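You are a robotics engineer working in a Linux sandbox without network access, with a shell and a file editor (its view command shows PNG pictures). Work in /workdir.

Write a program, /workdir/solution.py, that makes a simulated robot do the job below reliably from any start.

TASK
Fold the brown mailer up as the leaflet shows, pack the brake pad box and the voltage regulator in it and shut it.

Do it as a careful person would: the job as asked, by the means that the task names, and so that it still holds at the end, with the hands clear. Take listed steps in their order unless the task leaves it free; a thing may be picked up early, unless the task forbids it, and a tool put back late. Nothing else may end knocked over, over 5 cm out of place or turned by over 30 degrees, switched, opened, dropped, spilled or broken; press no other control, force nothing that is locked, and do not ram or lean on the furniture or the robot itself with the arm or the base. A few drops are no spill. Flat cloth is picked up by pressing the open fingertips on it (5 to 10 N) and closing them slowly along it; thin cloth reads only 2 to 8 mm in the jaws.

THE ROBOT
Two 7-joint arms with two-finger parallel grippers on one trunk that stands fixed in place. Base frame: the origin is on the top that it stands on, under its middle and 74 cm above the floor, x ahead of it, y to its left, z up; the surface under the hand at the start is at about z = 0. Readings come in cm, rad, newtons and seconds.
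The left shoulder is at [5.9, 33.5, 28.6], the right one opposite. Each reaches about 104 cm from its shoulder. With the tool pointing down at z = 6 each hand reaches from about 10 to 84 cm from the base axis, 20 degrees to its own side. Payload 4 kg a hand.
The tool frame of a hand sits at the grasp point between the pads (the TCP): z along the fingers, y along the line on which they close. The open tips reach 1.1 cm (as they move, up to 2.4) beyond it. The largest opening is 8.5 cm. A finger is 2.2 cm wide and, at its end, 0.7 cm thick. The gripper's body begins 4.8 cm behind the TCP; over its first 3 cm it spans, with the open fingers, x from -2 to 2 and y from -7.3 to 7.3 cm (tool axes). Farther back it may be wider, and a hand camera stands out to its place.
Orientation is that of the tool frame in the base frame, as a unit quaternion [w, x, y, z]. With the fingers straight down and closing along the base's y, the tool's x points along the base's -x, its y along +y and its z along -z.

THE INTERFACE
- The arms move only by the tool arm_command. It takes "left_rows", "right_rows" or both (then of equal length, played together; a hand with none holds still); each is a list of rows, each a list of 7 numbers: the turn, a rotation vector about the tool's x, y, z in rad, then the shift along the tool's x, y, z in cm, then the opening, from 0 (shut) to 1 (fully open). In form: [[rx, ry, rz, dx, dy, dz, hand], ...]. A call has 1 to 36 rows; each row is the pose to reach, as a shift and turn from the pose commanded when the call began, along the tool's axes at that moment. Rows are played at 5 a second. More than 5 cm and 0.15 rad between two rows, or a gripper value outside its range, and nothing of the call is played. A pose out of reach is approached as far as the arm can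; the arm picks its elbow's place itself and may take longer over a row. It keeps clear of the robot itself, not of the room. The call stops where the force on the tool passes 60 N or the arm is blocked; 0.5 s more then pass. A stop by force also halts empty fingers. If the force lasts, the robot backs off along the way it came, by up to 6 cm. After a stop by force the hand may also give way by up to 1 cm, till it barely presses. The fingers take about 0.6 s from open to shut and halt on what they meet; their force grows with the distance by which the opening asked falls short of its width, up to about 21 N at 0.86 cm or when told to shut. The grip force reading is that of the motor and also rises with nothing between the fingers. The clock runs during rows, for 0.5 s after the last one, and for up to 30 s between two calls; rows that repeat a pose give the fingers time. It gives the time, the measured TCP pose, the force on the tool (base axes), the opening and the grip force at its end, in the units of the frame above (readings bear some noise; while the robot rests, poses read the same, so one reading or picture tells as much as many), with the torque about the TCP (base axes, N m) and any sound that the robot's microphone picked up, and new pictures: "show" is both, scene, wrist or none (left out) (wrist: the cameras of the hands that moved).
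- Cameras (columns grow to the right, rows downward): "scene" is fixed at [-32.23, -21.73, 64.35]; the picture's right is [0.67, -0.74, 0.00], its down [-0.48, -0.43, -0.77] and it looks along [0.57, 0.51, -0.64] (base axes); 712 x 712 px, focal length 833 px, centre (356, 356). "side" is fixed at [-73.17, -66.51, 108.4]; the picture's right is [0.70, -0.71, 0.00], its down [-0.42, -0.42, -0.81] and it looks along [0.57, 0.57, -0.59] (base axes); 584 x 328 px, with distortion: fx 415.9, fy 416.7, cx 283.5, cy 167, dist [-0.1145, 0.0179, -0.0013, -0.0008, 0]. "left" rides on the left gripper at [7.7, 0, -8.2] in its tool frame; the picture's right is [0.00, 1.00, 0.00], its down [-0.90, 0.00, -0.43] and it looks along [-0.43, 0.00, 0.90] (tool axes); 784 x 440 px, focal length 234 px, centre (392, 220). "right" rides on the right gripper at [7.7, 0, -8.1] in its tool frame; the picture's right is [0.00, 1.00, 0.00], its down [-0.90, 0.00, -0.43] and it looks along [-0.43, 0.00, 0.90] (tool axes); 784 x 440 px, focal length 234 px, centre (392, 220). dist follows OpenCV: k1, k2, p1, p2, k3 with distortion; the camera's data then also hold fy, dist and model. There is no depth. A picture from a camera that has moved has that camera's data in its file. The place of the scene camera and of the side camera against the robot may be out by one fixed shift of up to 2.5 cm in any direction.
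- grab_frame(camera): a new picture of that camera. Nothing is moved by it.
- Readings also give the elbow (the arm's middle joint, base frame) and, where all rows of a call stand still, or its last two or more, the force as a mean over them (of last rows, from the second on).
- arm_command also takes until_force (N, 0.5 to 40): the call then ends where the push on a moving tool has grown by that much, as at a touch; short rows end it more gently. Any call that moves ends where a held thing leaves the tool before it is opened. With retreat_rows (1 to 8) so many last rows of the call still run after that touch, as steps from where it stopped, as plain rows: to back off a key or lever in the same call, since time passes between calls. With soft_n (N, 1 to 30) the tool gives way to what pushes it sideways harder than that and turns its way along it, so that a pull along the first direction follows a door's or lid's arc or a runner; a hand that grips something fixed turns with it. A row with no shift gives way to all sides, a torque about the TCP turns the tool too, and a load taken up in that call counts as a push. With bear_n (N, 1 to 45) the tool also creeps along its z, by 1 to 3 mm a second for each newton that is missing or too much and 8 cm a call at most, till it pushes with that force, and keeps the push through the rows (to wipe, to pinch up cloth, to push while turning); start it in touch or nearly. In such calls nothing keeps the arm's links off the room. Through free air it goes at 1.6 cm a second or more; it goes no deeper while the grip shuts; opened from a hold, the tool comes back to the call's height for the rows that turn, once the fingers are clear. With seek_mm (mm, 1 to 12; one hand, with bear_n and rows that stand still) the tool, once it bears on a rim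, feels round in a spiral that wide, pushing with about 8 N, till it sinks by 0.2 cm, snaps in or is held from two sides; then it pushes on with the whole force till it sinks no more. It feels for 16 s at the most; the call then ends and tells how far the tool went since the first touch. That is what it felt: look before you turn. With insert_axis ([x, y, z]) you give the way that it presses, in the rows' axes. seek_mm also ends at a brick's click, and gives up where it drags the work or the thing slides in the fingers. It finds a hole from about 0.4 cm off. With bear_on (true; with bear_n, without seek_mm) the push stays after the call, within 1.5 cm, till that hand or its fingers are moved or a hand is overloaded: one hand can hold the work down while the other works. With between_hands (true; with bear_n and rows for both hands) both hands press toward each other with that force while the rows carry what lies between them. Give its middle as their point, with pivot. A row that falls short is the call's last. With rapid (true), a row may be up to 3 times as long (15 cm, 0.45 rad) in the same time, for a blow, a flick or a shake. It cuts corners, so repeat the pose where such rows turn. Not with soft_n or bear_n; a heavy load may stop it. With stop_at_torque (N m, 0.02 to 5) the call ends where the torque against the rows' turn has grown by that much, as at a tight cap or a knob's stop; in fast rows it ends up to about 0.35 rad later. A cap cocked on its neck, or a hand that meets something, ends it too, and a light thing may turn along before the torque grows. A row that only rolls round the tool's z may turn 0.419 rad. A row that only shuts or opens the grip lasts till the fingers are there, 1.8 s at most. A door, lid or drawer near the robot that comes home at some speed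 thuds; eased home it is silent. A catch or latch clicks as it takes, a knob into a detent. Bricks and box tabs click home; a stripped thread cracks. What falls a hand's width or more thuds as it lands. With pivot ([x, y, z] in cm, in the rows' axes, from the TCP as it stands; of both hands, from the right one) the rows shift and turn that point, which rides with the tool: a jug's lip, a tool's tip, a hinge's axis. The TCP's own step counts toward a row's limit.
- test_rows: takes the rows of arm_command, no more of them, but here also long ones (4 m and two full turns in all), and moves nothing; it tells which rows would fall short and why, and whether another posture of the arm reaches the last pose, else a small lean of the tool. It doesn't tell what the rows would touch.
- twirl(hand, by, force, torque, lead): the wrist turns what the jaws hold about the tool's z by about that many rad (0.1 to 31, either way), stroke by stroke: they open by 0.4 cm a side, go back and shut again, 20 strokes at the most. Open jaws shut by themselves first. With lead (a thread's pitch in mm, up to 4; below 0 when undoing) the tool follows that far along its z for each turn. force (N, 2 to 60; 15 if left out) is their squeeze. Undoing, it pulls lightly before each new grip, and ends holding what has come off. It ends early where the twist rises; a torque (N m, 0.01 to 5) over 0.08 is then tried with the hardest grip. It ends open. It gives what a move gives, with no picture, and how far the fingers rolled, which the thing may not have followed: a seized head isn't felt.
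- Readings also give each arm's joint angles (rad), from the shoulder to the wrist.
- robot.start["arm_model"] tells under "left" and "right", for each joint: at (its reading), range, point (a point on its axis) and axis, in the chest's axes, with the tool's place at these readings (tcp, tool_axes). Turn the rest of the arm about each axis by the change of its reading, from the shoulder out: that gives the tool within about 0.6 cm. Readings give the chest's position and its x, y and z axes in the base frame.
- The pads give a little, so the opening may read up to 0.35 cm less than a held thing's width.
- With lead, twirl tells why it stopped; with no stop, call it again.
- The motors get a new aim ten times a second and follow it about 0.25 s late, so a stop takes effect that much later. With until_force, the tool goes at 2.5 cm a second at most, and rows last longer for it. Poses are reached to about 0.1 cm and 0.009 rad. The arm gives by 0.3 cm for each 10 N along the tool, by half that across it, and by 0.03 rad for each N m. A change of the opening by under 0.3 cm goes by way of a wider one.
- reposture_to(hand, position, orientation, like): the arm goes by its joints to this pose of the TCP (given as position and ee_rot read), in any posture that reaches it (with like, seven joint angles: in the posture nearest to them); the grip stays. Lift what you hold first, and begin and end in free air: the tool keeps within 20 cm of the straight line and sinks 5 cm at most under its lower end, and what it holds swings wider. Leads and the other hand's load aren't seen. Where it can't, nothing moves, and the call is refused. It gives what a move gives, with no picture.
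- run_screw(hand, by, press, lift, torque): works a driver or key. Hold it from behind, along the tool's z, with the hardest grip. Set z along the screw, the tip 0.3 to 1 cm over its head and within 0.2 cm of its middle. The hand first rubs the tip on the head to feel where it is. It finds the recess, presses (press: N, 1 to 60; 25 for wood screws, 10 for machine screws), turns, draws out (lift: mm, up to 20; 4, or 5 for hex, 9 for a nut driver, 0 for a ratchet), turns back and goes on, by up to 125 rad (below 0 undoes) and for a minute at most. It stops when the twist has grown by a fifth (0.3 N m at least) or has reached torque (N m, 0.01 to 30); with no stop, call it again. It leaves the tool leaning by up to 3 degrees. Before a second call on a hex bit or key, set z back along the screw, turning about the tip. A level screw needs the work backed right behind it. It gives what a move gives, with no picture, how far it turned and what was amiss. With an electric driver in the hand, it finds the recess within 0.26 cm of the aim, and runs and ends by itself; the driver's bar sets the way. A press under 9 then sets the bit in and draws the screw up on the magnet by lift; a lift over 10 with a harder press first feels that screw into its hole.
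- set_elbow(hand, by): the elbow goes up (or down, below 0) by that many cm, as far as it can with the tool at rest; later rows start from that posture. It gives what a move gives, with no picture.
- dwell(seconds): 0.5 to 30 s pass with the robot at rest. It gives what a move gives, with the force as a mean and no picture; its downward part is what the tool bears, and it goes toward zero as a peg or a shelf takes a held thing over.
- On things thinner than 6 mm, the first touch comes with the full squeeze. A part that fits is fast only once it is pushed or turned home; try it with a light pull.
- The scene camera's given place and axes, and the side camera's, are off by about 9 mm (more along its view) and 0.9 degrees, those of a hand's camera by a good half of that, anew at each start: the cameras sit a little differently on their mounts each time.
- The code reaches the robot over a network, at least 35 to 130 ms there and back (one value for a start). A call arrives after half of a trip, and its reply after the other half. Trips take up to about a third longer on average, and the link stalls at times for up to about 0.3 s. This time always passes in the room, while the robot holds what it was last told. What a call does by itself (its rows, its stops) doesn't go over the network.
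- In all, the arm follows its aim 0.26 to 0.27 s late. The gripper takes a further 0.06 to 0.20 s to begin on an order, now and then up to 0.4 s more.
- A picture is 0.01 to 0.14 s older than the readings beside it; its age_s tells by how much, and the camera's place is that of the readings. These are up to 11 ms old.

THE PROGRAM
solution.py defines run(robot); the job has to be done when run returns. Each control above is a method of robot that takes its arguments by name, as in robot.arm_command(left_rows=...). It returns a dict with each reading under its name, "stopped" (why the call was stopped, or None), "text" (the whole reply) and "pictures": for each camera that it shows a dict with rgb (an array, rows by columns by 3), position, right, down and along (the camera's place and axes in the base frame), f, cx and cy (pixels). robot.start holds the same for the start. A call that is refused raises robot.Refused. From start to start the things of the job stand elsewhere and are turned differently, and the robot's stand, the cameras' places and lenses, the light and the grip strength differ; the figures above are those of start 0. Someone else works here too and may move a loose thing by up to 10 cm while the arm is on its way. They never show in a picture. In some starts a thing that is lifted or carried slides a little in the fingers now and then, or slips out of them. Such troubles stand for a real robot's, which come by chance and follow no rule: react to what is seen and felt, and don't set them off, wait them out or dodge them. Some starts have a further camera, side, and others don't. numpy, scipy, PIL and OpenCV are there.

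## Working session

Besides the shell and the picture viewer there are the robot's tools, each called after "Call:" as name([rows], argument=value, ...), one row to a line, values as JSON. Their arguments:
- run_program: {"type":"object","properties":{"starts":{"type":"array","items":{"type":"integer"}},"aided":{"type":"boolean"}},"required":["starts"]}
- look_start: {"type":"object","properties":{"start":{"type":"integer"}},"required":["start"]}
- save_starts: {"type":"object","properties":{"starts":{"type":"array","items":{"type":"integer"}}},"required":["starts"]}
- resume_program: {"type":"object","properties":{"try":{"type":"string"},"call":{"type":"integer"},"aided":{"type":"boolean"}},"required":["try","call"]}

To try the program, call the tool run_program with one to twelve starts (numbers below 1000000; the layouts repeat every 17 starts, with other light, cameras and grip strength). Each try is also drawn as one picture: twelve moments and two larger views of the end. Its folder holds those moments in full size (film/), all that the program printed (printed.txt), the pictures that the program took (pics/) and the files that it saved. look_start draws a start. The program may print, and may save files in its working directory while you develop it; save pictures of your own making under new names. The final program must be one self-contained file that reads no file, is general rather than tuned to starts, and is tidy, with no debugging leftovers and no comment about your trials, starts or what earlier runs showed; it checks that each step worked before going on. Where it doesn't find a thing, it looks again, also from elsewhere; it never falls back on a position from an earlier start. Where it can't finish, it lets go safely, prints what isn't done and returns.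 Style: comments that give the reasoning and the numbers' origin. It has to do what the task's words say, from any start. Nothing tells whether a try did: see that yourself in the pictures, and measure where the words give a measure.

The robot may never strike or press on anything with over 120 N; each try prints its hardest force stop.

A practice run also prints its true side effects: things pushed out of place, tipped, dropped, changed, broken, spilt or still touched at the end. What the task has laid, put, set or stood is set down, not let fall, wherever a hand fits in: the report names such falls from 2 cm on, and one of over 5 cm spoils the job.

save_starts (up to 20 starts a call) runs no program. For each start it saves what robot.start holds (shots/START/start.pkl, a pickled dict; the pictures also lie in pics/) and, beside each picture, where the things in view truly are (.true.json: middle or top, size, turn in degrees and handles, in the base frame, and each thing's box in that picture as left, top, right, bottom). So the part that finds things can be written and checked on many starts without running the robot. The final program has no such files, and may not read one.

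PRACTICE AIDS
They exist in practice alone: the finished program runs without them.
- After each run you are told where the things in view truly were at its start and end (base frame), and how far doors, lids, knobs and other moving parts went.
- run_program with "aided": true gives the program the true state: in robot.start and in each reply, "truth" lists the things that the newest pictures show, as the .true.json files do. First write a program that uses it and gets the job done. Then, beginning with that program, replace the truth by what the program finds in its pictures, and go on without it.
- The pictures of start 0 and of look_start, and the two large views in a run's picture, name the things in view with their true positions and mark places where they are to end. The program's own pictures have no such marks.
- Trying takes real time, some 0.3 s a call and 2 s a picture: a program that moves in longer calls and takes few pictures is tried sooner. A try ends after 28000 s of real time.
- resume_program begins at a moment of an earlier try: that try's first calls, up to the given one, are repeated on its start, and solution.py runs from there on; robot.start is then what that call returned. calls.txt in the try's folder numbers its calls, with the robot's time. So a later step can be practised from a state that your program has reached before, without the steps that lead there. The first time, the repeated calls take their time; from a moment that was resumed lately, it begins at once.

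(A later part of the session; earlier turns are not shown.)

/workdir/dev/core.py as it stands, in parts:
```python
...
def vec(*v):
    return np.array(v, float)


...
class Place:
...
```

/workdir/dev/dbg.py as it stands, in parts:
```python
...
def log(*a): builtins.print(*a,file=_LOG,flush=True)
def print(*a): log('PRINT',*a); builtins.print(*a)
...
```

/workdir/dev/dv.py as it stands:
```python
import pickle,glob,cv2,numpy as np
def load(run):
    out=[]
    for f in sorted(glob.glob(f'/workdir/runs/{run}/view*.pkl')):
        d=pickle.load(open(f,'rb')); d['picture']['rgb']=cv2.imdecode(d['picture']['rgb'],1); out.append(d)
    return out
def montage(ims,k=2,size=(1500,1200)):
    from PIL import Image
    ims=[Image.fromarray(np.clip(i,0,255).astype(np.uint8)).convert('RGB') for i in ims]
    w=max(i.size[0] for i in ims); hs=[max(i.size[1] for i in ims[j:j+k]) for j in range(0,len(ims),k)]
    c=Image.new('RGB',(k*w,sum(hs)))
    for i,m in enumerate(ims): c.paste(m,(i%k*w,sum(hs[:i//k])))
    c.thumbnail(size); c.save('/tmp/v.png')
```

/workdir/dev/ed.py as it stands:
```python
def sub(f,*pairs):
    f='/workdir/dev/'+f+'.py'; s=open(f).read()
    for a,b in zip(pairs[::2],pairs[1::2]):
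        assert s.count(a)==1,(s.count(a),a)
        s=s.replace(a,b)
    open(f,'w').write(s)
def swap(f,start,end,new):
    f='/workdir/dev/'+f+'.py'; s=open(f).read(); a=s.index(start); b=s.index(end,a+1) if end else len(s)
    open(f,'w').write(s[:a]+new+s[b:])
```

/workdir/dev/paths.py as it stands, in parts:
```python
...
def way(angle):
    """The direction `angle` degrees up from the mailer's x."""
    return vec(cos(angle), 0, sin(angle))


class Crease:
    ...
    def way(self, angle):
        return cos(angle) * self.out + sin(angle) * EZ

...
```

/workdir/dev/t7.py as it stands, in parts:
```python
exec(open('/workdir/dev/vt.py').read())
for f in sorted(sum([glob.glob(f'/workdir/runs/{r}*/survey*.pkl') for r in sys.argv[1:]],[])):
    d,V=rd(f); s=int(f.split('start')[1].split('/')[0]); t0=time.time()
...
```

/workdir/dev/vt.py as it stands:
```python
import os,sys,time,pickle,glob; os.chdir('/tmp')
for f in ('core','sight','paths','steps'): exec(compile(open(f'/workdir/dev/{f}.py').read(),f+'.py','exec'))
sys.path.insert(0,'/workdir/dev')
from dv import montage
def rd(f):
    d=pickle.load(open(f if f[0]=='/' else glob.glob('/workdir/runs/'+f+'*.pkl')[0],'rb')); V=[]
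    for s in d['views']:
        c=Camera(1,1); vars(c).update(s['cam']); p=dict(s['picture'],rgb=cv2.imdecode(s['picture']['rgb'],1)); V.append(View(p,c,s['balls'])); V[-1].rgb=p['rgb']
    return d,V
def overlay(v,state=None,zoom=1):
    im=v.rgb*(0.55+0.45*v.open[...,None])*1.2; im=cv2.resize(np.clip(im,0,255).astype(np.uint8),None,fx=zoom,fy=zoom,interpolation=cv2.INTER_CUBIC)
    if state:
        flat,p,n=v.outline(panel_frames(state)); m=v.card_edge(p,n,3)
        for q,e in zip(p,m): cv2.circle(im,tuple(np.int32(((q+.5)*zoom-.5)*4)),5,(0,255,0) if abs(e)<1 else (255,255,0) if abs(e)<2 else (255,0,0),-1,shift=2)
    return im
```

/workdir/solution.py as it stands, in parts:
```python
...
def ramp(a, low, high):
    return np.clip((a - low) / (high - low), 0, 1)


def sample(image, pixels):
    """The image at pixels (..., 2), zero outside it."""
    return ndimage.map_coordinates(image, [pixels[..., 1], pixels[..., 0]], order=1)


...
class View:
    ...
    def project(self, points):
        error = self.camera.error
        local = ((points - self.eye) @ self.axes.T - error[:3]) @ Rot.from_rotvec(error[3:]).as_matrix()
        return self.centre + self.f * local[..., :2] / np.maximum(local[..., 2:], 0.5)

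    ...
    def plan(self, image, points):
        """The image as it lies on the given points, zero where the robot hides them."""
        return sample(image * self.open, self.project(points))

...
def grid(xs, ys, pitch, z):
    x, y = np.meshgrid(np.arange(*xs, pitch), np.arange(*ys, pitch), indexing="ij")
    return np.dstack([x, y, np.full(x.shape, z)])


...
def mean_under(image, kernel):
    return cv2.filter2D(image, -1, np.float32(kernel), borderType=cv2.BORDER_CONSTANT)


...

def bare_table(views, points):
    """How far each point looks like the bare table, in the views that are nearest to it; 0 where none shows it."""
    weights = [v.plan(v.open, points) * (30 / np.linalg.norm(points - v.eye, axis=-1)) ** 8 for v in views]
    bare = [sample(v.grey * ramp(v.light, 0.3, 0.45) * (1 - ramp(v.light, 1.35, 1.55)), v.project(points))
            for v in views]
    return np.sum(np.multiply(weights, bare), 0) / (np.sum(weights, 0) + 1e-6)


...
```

View /tmp/v.png

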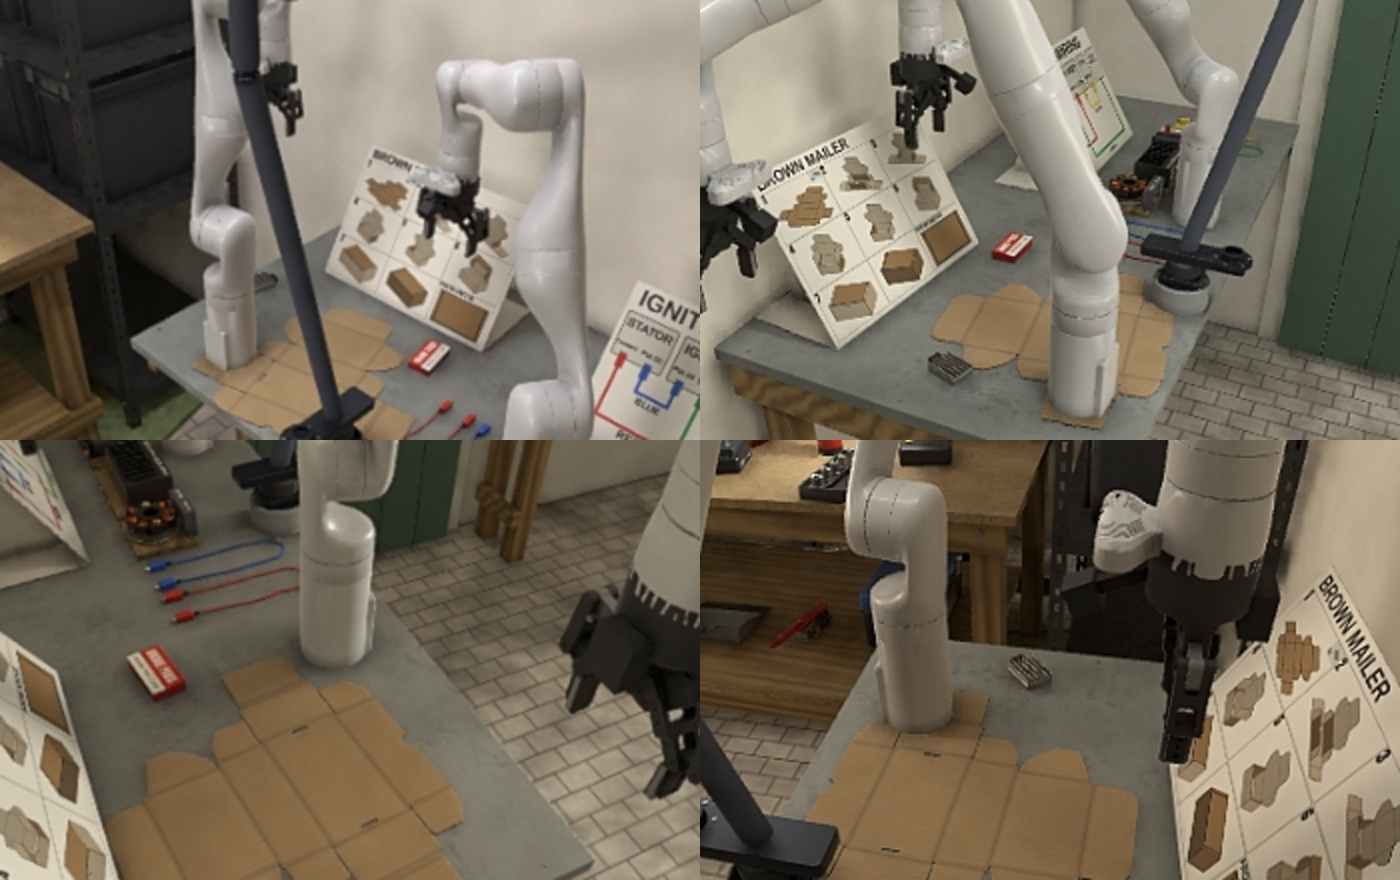

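```bash
cd /workdir/dev && python3 - <<'EOF'
from ed import *
swap('sight','def bare_table(','', '''def clutter(views, points):
    """Which points show something other than the grey table, by the views that are nearest to them."""
    weights = [v.plan(v.open, points) * (30 / np.linalg.norm(points - v.eye, axis=-1)) ** 8 for v in views]
    other = [sample(1 - v.grey * ramp(v.light, 0.25, 0.4), v.project(points)) for v in views]
    return np.sum(np.multiply(weights, other), 0) > 0.6 * np.sum(weights, 0)


def find_stand(views, ys):
    """A stand-up card like the leaflet: the middle of its foot, where the table turns white for 42 cm.

    Gives (score, Place), with the Place's x pointing into the card."""
    def best(yaw):
        points = Place(40, np.mean(ys), yaw)(grid((-14, 14), ys - np.mean(ys), 0.2, 0))
        white = np.max([v.plan(ramp(v.light, 1.15, 1.45) * v.grey, points) for v in views], 0)
        rise = mean_under(white, np.outer(across, along))
        return rise.max(), Place(*points.reshape(-1, 3)[rise.argmax(), :2], yaw)

    across, along = np.repeat([-1 / 6, 1 / 3, 0], [12, 3, 10]), np.repeat([-1, 1, -1], [15, 210, 15]) / 210
    return max(map(best, range(-14, 15)), key=lambda found: found[0])
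''')
EOF
cat > t8.py <<'EOF'
exec(open('/workdir/dev/vt.py').read())
ims=[];done=set()
for f in sorted(sum([glob.glob(f'/workdir/runs/{r}*/survey*.pkl') for r in sys.argv[1:]],[]))[::-1]:
    s=int(f.split('start')[1].split('/')[0])
    if s in done: continue
    done.add(s); d,V=rd(f); y=d['truth']['y']
    a,A=find_stand(V[1:],vec(y-42,y+42)); b,B=find_stand(V[1:],vec(A.y-100,A.y-24)); c,C=find_stand(V[1:],vec(A.y+24,A.y+100))
    print(s,len(V),*[f'{q:.2f} ({P.x:.1f} {P.y:.1f} {P.yaw})' for q,P in((a,A),(b,B),(c,C))])
    pts=grid((-10,62),(-45,85),.25,.3); m=clutter(V,pts); ims.append(cv2.putText(np.uint8(m[::-1,::-1]*200).copy(),str(s),(230,280),0,1,255,2))
ims+=[ims[0]*0]*(-len(ims)%4)
cv2.imwrite('/tmp/v.png',cv2.resize(np.vstack([np.hstack(ims[i:i+4]) for i in range(0,len(ims),4)]),None,fx=.7,fy=.7,interpolation=cv2.INTER_AREA))
EOF
python3 t8.py 04[6-9] 05
```

```text
28 6 0.77 (42.6 18.7 6) 0.55 (33.2 -51.7 0) 0.13 (54.9 88.0 -10)
25 6 0.79 (42.0 19.5 10) 0.45 (33.4 -52.4 1) 0.09 (53.8 76.9 6)
18 6 0.82 (42.2 26.4 -1) 0.29 (33.8 -44.6 11) 0.14 (37.1 74.3 2)
17 6 0.89 (39.5 19.6 2) 0.35 (32.1 -45.9 -1) 0.11 (54.5 91.0 -14)
15 6 0.86 (39.0 15.8 -2) 0.32 (32.8 -33.8 0) 0.14 (55.6 90.9 -9)
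13 6 0.83 (42.8 17.5 -5) 0.38 (32.2 -51.5 0) 0.10 (45.7 86.2 14)
3 6 0.83 (44.2 8.0 4) 0.27 (37.5 -59.7 12) 0.15 (55.5 92.0 -11)
2 6 0.77 (43.4 43.1 -2) 0.31 (32.7 -12.7 12) 0.35 (37.2 103.4 -7)
16 6 0.65 (39.2 18.6 1) 0.31 (36.1 -65.2 3) 0.13 (36.4 72.0 3)
14 6 0.86 (39.9 17.5 4) 0.28 (33.0 -52.7 0) 0.10 (47.0 64.6 -8)
12 6 0.80 (39.6 12.2 5) 0.21 (37.3 -59.1 12) 0.10 (45.5 90.1 14)
10 6 0.80 (39.5 20.5 7) 0.37 (32.8 -32.4 -1) 0.19 (37.6 68.1 -7)
8 6 0.83 (41.7 19.2 9) 0.43 (33.3 -48.5 1) 0.11 (45.8 89.9 13)
6 6 0.69 (41.3 13.6 3) 0.40 (33.4 -52.2 0) 0.10 (53.7 75.4 11)
5 6 0.62 (40.4 18.0 2) 0.39 (33.0 -50.0 0) 0.14 (54.4 94.0 -4)
11 6 0.91 (41.7 19.2 6) 0.34 (36.4 -66.1 1) 0.12 (35.0 70.4 10)
1 6 0.86 (42.0 20.0 0) 0.30 (33.8 -31.9 1) 0.11 (54.0 83.5 -14)
0 6 0.80 (39.9 19.8 1) 0.58 (32.8 -38.0 0) 0.09 (54.6 92.3 -8)
```

View /tmp/v.png

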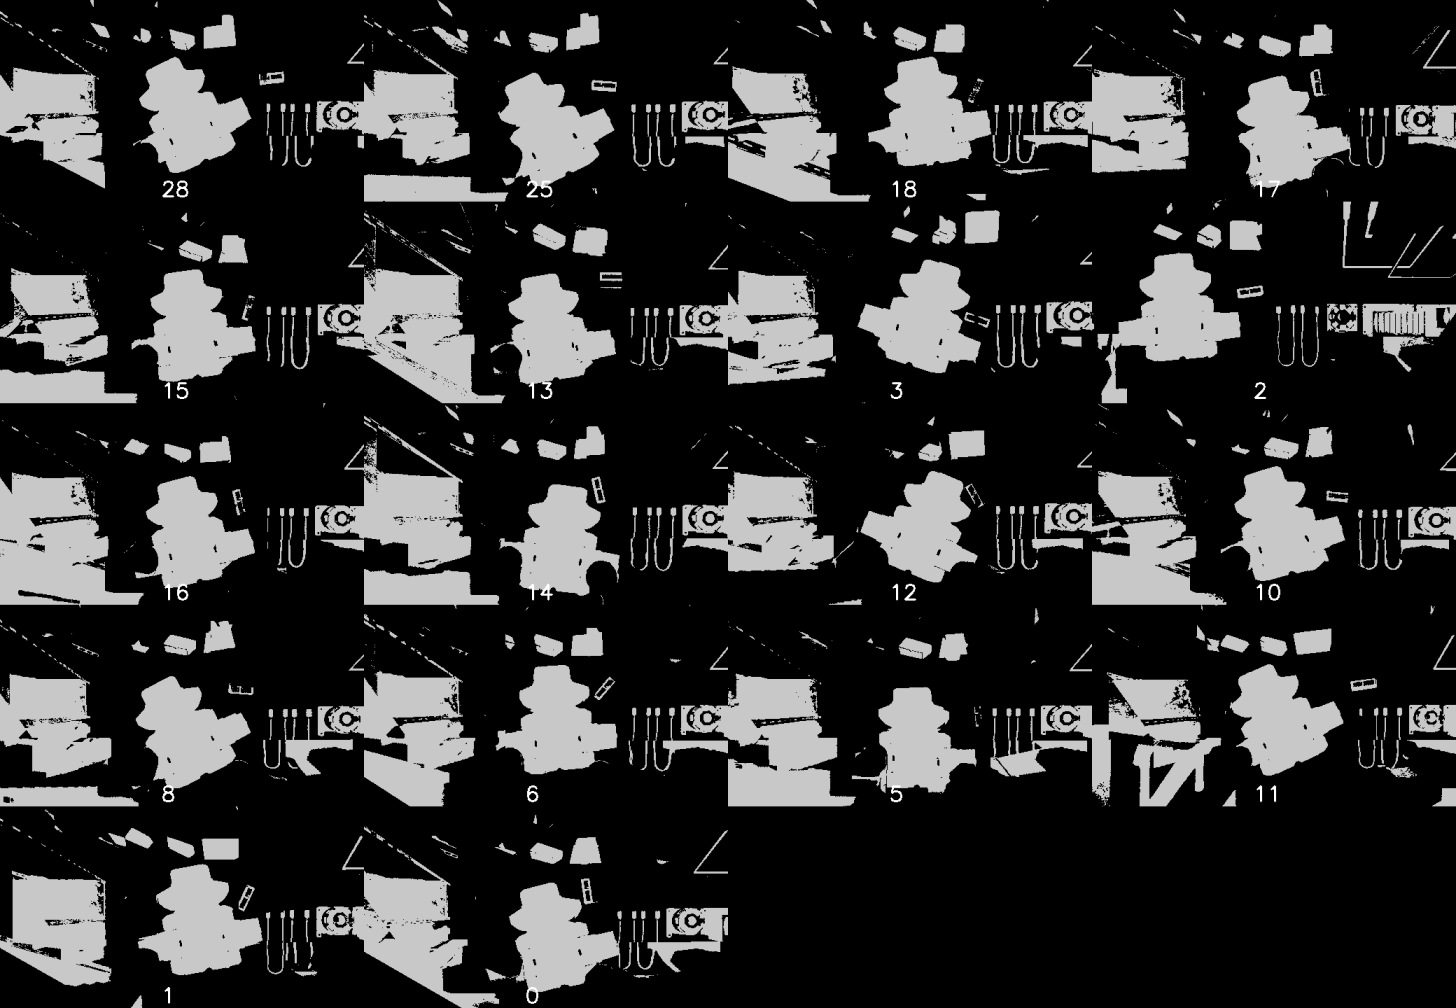

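```bash
cd /workdir/dev && cat > t9.py <<'EOF'
exec(open('/workdir/dev/vt.py').read())
ims=[]
for r in ('052_start18','052_start15','050_start10','050_start2'):
    d,V=rd(r+'/survey'); pts=grid((20,62),(-80,70),.2,0)
    white=np.max([v.plan(ramp(v.light,1.15,1.45)*v.grey,pts) for v in V[1:]],0)
    ims.append(np.hstack([cv2.cvtColor(np.uint8(white[::-1,::-1]*255),cv2.COLOR_GRAY2BGR),cv2.resize(overlay(V[3])[...,::-1],(374,210))]))
cv2.imwrite('/tmp/v.png',np.vstack(ims))
EOF
python3 t9.py
```

```text
(no output)
```

View /tmp/v.png

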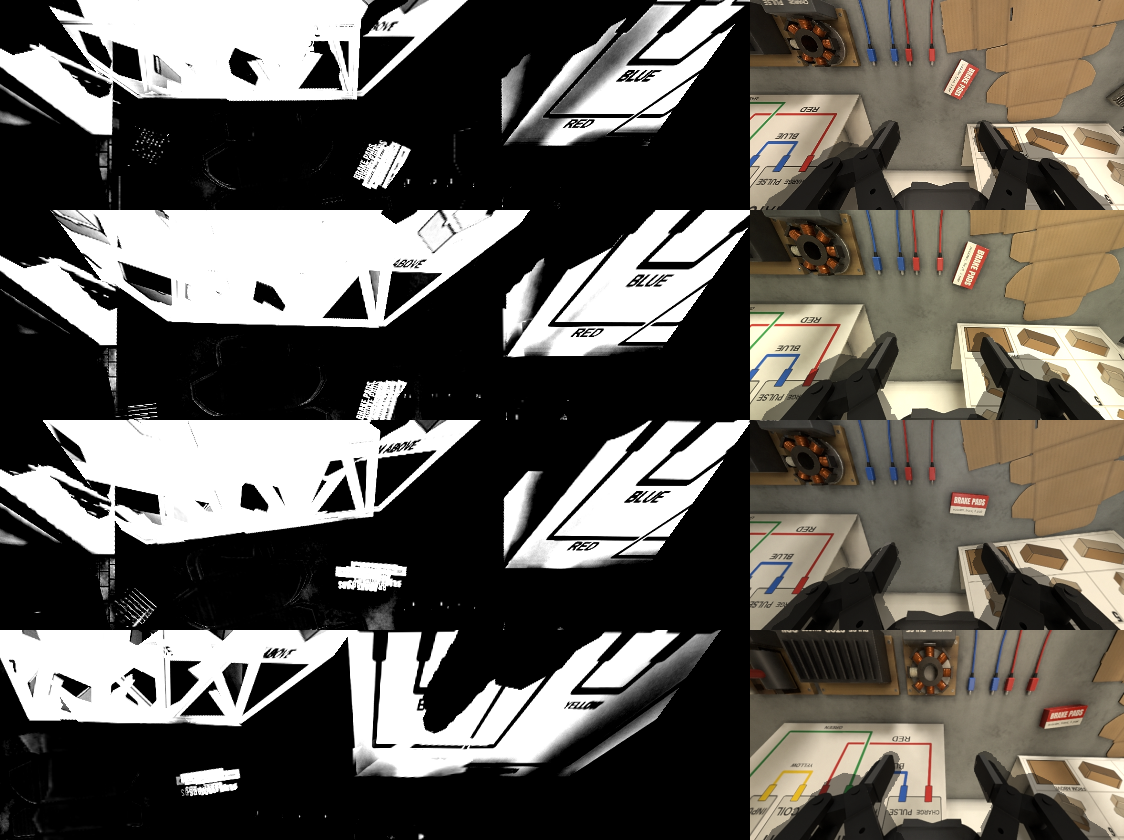

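```bash
cd /workdir/dev && python3 - <<'EOF'
from ed import *
swap('sight','def find_stand(','', '''def find_stand(views, ys):
    """A stand-up card like the leaflet: the middle of its foot, where the table turns white for 42 cm.

    Gives (score, Place), with the Place's x pointing into the card. What no view shows counts neither way."""
    def best(yaw):
        points = Place(40, np.mean(ys), yaw)(grid((-14, 14), ys - np.mean(ys), 0.2, 0))
        feet, shown = [], []
        for view in views:
            light = view.plan(view.light * view.grey, points)
            before = mean_under(light, np.repeat([[1 / 12], [0]], [12, 15], 0))
            feet.append(ramp(light / (before + 0.01), 1.1, 1.5) * ramp(light, 0.9, 1.1) * (abs(before - 0.85) < 0.4))
            shown.append(view.plan(view.open, points))
        score = mean_under(np.max(feet, 0) - 0.2 * np.max(shown, 0), np.full((3, 210), 1 / 630))
        return score.max(), Place(*points.reshape(-1, 3)[score.argmax(), :2], yaw)

    return max(map(best, range(-14, 15, 2)), key=lambda found: found[0])
''')
EOF
time python3 t8.py 04[6-9] 05
```

```text
28 6 0.80 (43.4 19.6 4) 0.55 (33.6 -52.2 0) 0.08 (54.2 54.3 2)
25 6 0.80 (42.8 20.4 10) 0.53 (34.0 -52.6 2) 0.14 (52.7 55.6 -2)
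18 6 0.80 (42.8 19.6 0) 0.43 (33.7 -51.6 2) 0.35 (37.2 55.5 -4)
17 6 0.80 (40.7 17.9 4) 0.63 (32.2 -47.5 0) 0.20 (41.1 46.0 -8)
15 6 0.80 (39.7 13.6 -2) 0.54 (33.5 -51.8 2) 0.18 (37.3 50.3 -2)
13 6 0.80 (44.2 17.5 -6) 0.54 (32.4 -51.5 0) 0.12 (49.2 53.5 -10)
3 6 0.80 (44.9 7.1 2) 0.48 (34.5 -52.7 2) 0.22 (27.6 31.1 0)
2 6 0.79 (44.6 42.0 -2) 0.71 (33.0 -23.2 0) 0.40 (37.9 105.4 -4)
16 6 0.80 (39.6 22.0 4) 0.45 (33.0 -51.4 0) 0.30 (42.6 52.1 -8)
14 6 0.80 (41.0 17.8 6) 0.53 (33.2 -52.8 0) 0.11 (52.7 54.0 -2)
12 6 0.80 (40.3 12.1 6) 0.45 (34.3 -52.3 2) 0.14 (50.8 59.7 -12)
10 6 0.80 (40.7 18.6 8) 0.50 (32.8 -52.2 0) 0.38 (42.4 51.8 -8)
8 6 0.80 (42.4 19.4 10) 0.50 (31.2 -21.4 -10) 0.18 (51.7 54.7 -2)
6 6 0.80 (42.3 18.4 2) 0.56 (33.6 -52.2 0) 0.09 (53.6 53.6 0)
5 6 0.80 (42.4 17.4 4) 0.55 (33.2 -50.2 0) 0.11 (53.6 56.8 0)
11 6 0.80 (42.5 19.1 6) 0.51 (33.8 -51.9 0) 0.26 (36.9 48.6 -2)
1 6 0.80 (43.0 19.2 0) 0.62 (34.0 -51.6 0) 0.16 (49.2 51.6 -8)
0 6 0.80 (40.5 19.2 2) 0.58 (33.0 -46.8 0) 0.13 (51.8 56.6 0)
real	0m39.808s
user	0m39.618s
sys	0m0.216s
```

```bash
cd /workdir/dev && python3 - <<'EOF'
from ed import *
swap('sight','def find_stand(','', '''def find_stand(views, y):
    """A stand-up card like the leaflet, within 20 cm of `y`: its foot, where the table turns white for 42 cm.

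    Gives (score, Place), with the Place's x pointing into the card. What no view shows counts neither way."""
    def best(yaw):
        points = Place(40, y, yaw)(grid((-14, 14), (-41, 41), 0.2, 0))
        white = np.max([v.plan(ramp(v.light, 1.1, 1.4) * v.grey, points) for v in views], 0)
        shown = np.max([v.plan(v.open, points) for v in views], 0)
        rise = mean_under(white, np.repeat([[-1 / 6], [1 / 3], [0]], [12, 3, 10], 0))
        score = mean_under(rise - 0.15 * shown, np.full((1, 210), 1 / 210))[:, 105:-105]
        return score.max(), Place(*points[:, 105:-105].reshape(-1, 3)[score.argmax(), :2], yaw)

    return max(map(best, range(-14, 15)), key=lambda found: found[0])
''')
EOF
sed -i 's/vec(y-42,y+42)/y/; s/vec(A.y-100,A.y-24)/A.y-65/; s/vec(A.y+24,A.y+100)/A.y+65/' t8.py; time python3 t8.py 04[6-9] 05
```

```text
28 6 0.66 (42.3 21.1 6) 0.48 (33.2 -52.1 0) 0.00 (29.6 107.8 -10)
25 6 0.67 (42.0 19.5 10) 0.39 (33.5 -52.6 1) -0.01 (31.2 107.1 -14)
18 6 0.70 (42.2 22.0 -1) 0.20 (36.2 -58.5 10) 0.04 (37.5 68.5 -7)
17 6 0.74 (39.5 19.6 2) 0.35 (32.0 -46.7 -1) 0.00 (31.7 106.0 -14)
15 6 0.73 (39.0 15.8 -2) 0.27 (33.3 -51.6 2) -0.01 (31.2 103.4 -14)
13 6 0.73 (42.8 17.5 -5) 0.36 (32.2 -51.7 0) -0.00 (31.2 105.1 -14)
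3 6 0.72 (44.0 8.1 3) 0.21 (33.9 -52.8 1) -0.01 (37.2 67.8 -6)
2 6 0.65 (43.4 43.1 -2) 0.20 (32.8 -22.3 0) 0.16 (38.7 117.1 -7)
16 6 0.51 (39.0 21.4 2) 0.19 (35.6 -58.1 9) 0.00 (33.4 107.5 -9)
14 6 0.74 (39.9 17.5 4) 0.25 (33.0 -52.9 0) -0.01 (31.2 105.1 -14)
12 6 0.66 (39.6 12.2 5) 0.15 (33.2 -52.4 -1) -0.04 (31.2 99.8 -14)
10 6 0.72 (39.6 19.9 7) 0.27 (33.0 -52.0 2) 0.05 (37.6 68.4 -7)
8 6 0.63 (41.7 19.2 9) 0.38 (33.3 -52.3 1) -0.02 (31.2 106.8 -14)
6 6 0.54 (41.1 13.6 3) 0.38 (33.4 -52.2 0) -0.02 (31.2 101.2 -14)
5 6 0.49 (40.6 17.6 2) 0.35 (33.0 -50.2 0) -0.01 (31.2 105.2 -14)
11 6 0.77 (41.7 19.4 6) 0.18 (33.4 -29.2 0) 0.00 (35.3 103.8 6)
1 6 0.79 (42.0 20.0 0) 0.18 (33.8 -52.0 0) 0.00 (40.6 104.4 0)
0 6 0.63 (39.9 19.8 1) 0.51 (32.8 -46.8 0) -0.01 (31.2 107.4 -14)
real	1m8.446s
user	1m8.157s
sys	0m0.166s
```

```bash
cd /workdir/dev && python3 - <<'EOF'
from ed import *
swap('sight','def find_stand(','', '''def find_stand(views, y):
    """A stand-up card like the leaflet, within 20 cm of `y`: its foot, where the table turns white for 42 cm.

    Gives (score, Place), with the Place's x pointing into the card. What no view shows counts neither way."""
    def foot(view, points):
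        light, grey = view.plan(view.light, points), view.plan(view.grey, points)
        before, after = (mean_under(light, np.repeat([[a], [1 - a]], 4, 0) / 4) + 0.01 for a in (1, 0))
        plain = ndimage.minimum_filter1d(grey * ramp(light, 0.3, 0.5), 16, 0, origin=4)
        return np.tanh(3 * np.log(np.maximum(1, after / before))) * plain * ramp(after, 0.85, 1.05)

    def best(yaw):
        points = Place(40, y, yaw)(grid((-14, 14), (-41, 41), 0.2, 0))
        shown = np.max([view.plan(view.open, points) for view in views], 0)
        feet = np.max([foot(view, points) for view in views], 0)
        score = mean_under(feet - 0.15 * shown, np.full((1, 210), 1 / 210))[:, 105:-105]
        return score.max(), Place(*points[:, 105:-105].reshape(-1, 3)[score.argmax(), :2], yaw)

    return max(map(best, range(-14, 15)), key=lambda found: found[0])
''')
EOF
time python3 t8.py 04[6-9] 05
```

```text
28 6 0.69 (43.2 22.0 6) 0.71 (28.5 -21.9 -6) 0.00 (29.3 108.0 -6)
25 6 0.81 (42.4 19.5 9) 0.59 (31.0 -23.1 -13) -0.00 (52.5 66.4 10)
18 6 0.59 (42.4 20.2 0) 0.45 (32.8 -51.6 0) 0.05 (29.9 63.1 10)
17 6 0.80 (40.2 19.2 3) 0.63 (31.8 -47.6 0) 0.04 (29.7 62.1 10)
15 6 0.72 (39.5 14.2 -2) 0.54 (32.8 -51.8 0) 0.18 (30.3 56.9 11)
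13 6 0.81 (43.8 17.2 -5) 0.54 (32.2 -51.6 0) 0.01 (28.9 60.4 8)
3 6 0.82 (44.0 8.1 3) 0.47 (33.9 -52.4 1) 0.28 (31.1 50.5 13)
2 6 0.51 (43.6 43.3 -2) 0.76 (32.6 -22.9 0) 0.26 (31.4 85.5 14)
16 6 0.83 (39.4 21.8 4) 0.49 (32.5 -51.1 -1) 0.02 (44.9 64.9 -14)
14 6 0.80 (39.9 17.7 4) 0.52 (32.8 -52.7 0) 0.01 (54.0 63.4 3)
12 6 0.79 (40.1 12.9 4) 0.45 (33.4 -52.3 0) 0.12 (26.9 57.4 2)
10 6 0.60 (41.0 14.6 7) 0.49 (32.2 -52.0 0) 0.14 (29.9 57.5 10)
8 6 0.82 (42.4 19.5 9) 0.72 (30.6 -23.3 -12) 0.04 (29.7 62.4 10)
6 6 0.69 (42.4 16.1 5) 0.56 (33.2 -51.9 0) 0.03 (54.4 62.1 4)
5 6 0.83 (41.8 18.3 4) 0.55 (32.8 -50.3 0) 0.08 (29.1 61.6 8)
11 6 0.69 (42.1 19.0 6) 0.59 (33.4 -51.8 0) 0.02 (46.4 62.2 -12)
1 6 0.60 (42.5 19.6 1) 0.63 (33.7 -51.7 1) 0.00 (34.4 102.3 -6)
0 6 0.81 (40.3 19.6 2) 0.61 (31.2 -22.8 -14) 0.08 (29.9 62.5 10)
real	1m35.614s
user	1m34.278s
sys	0m0.152s
```

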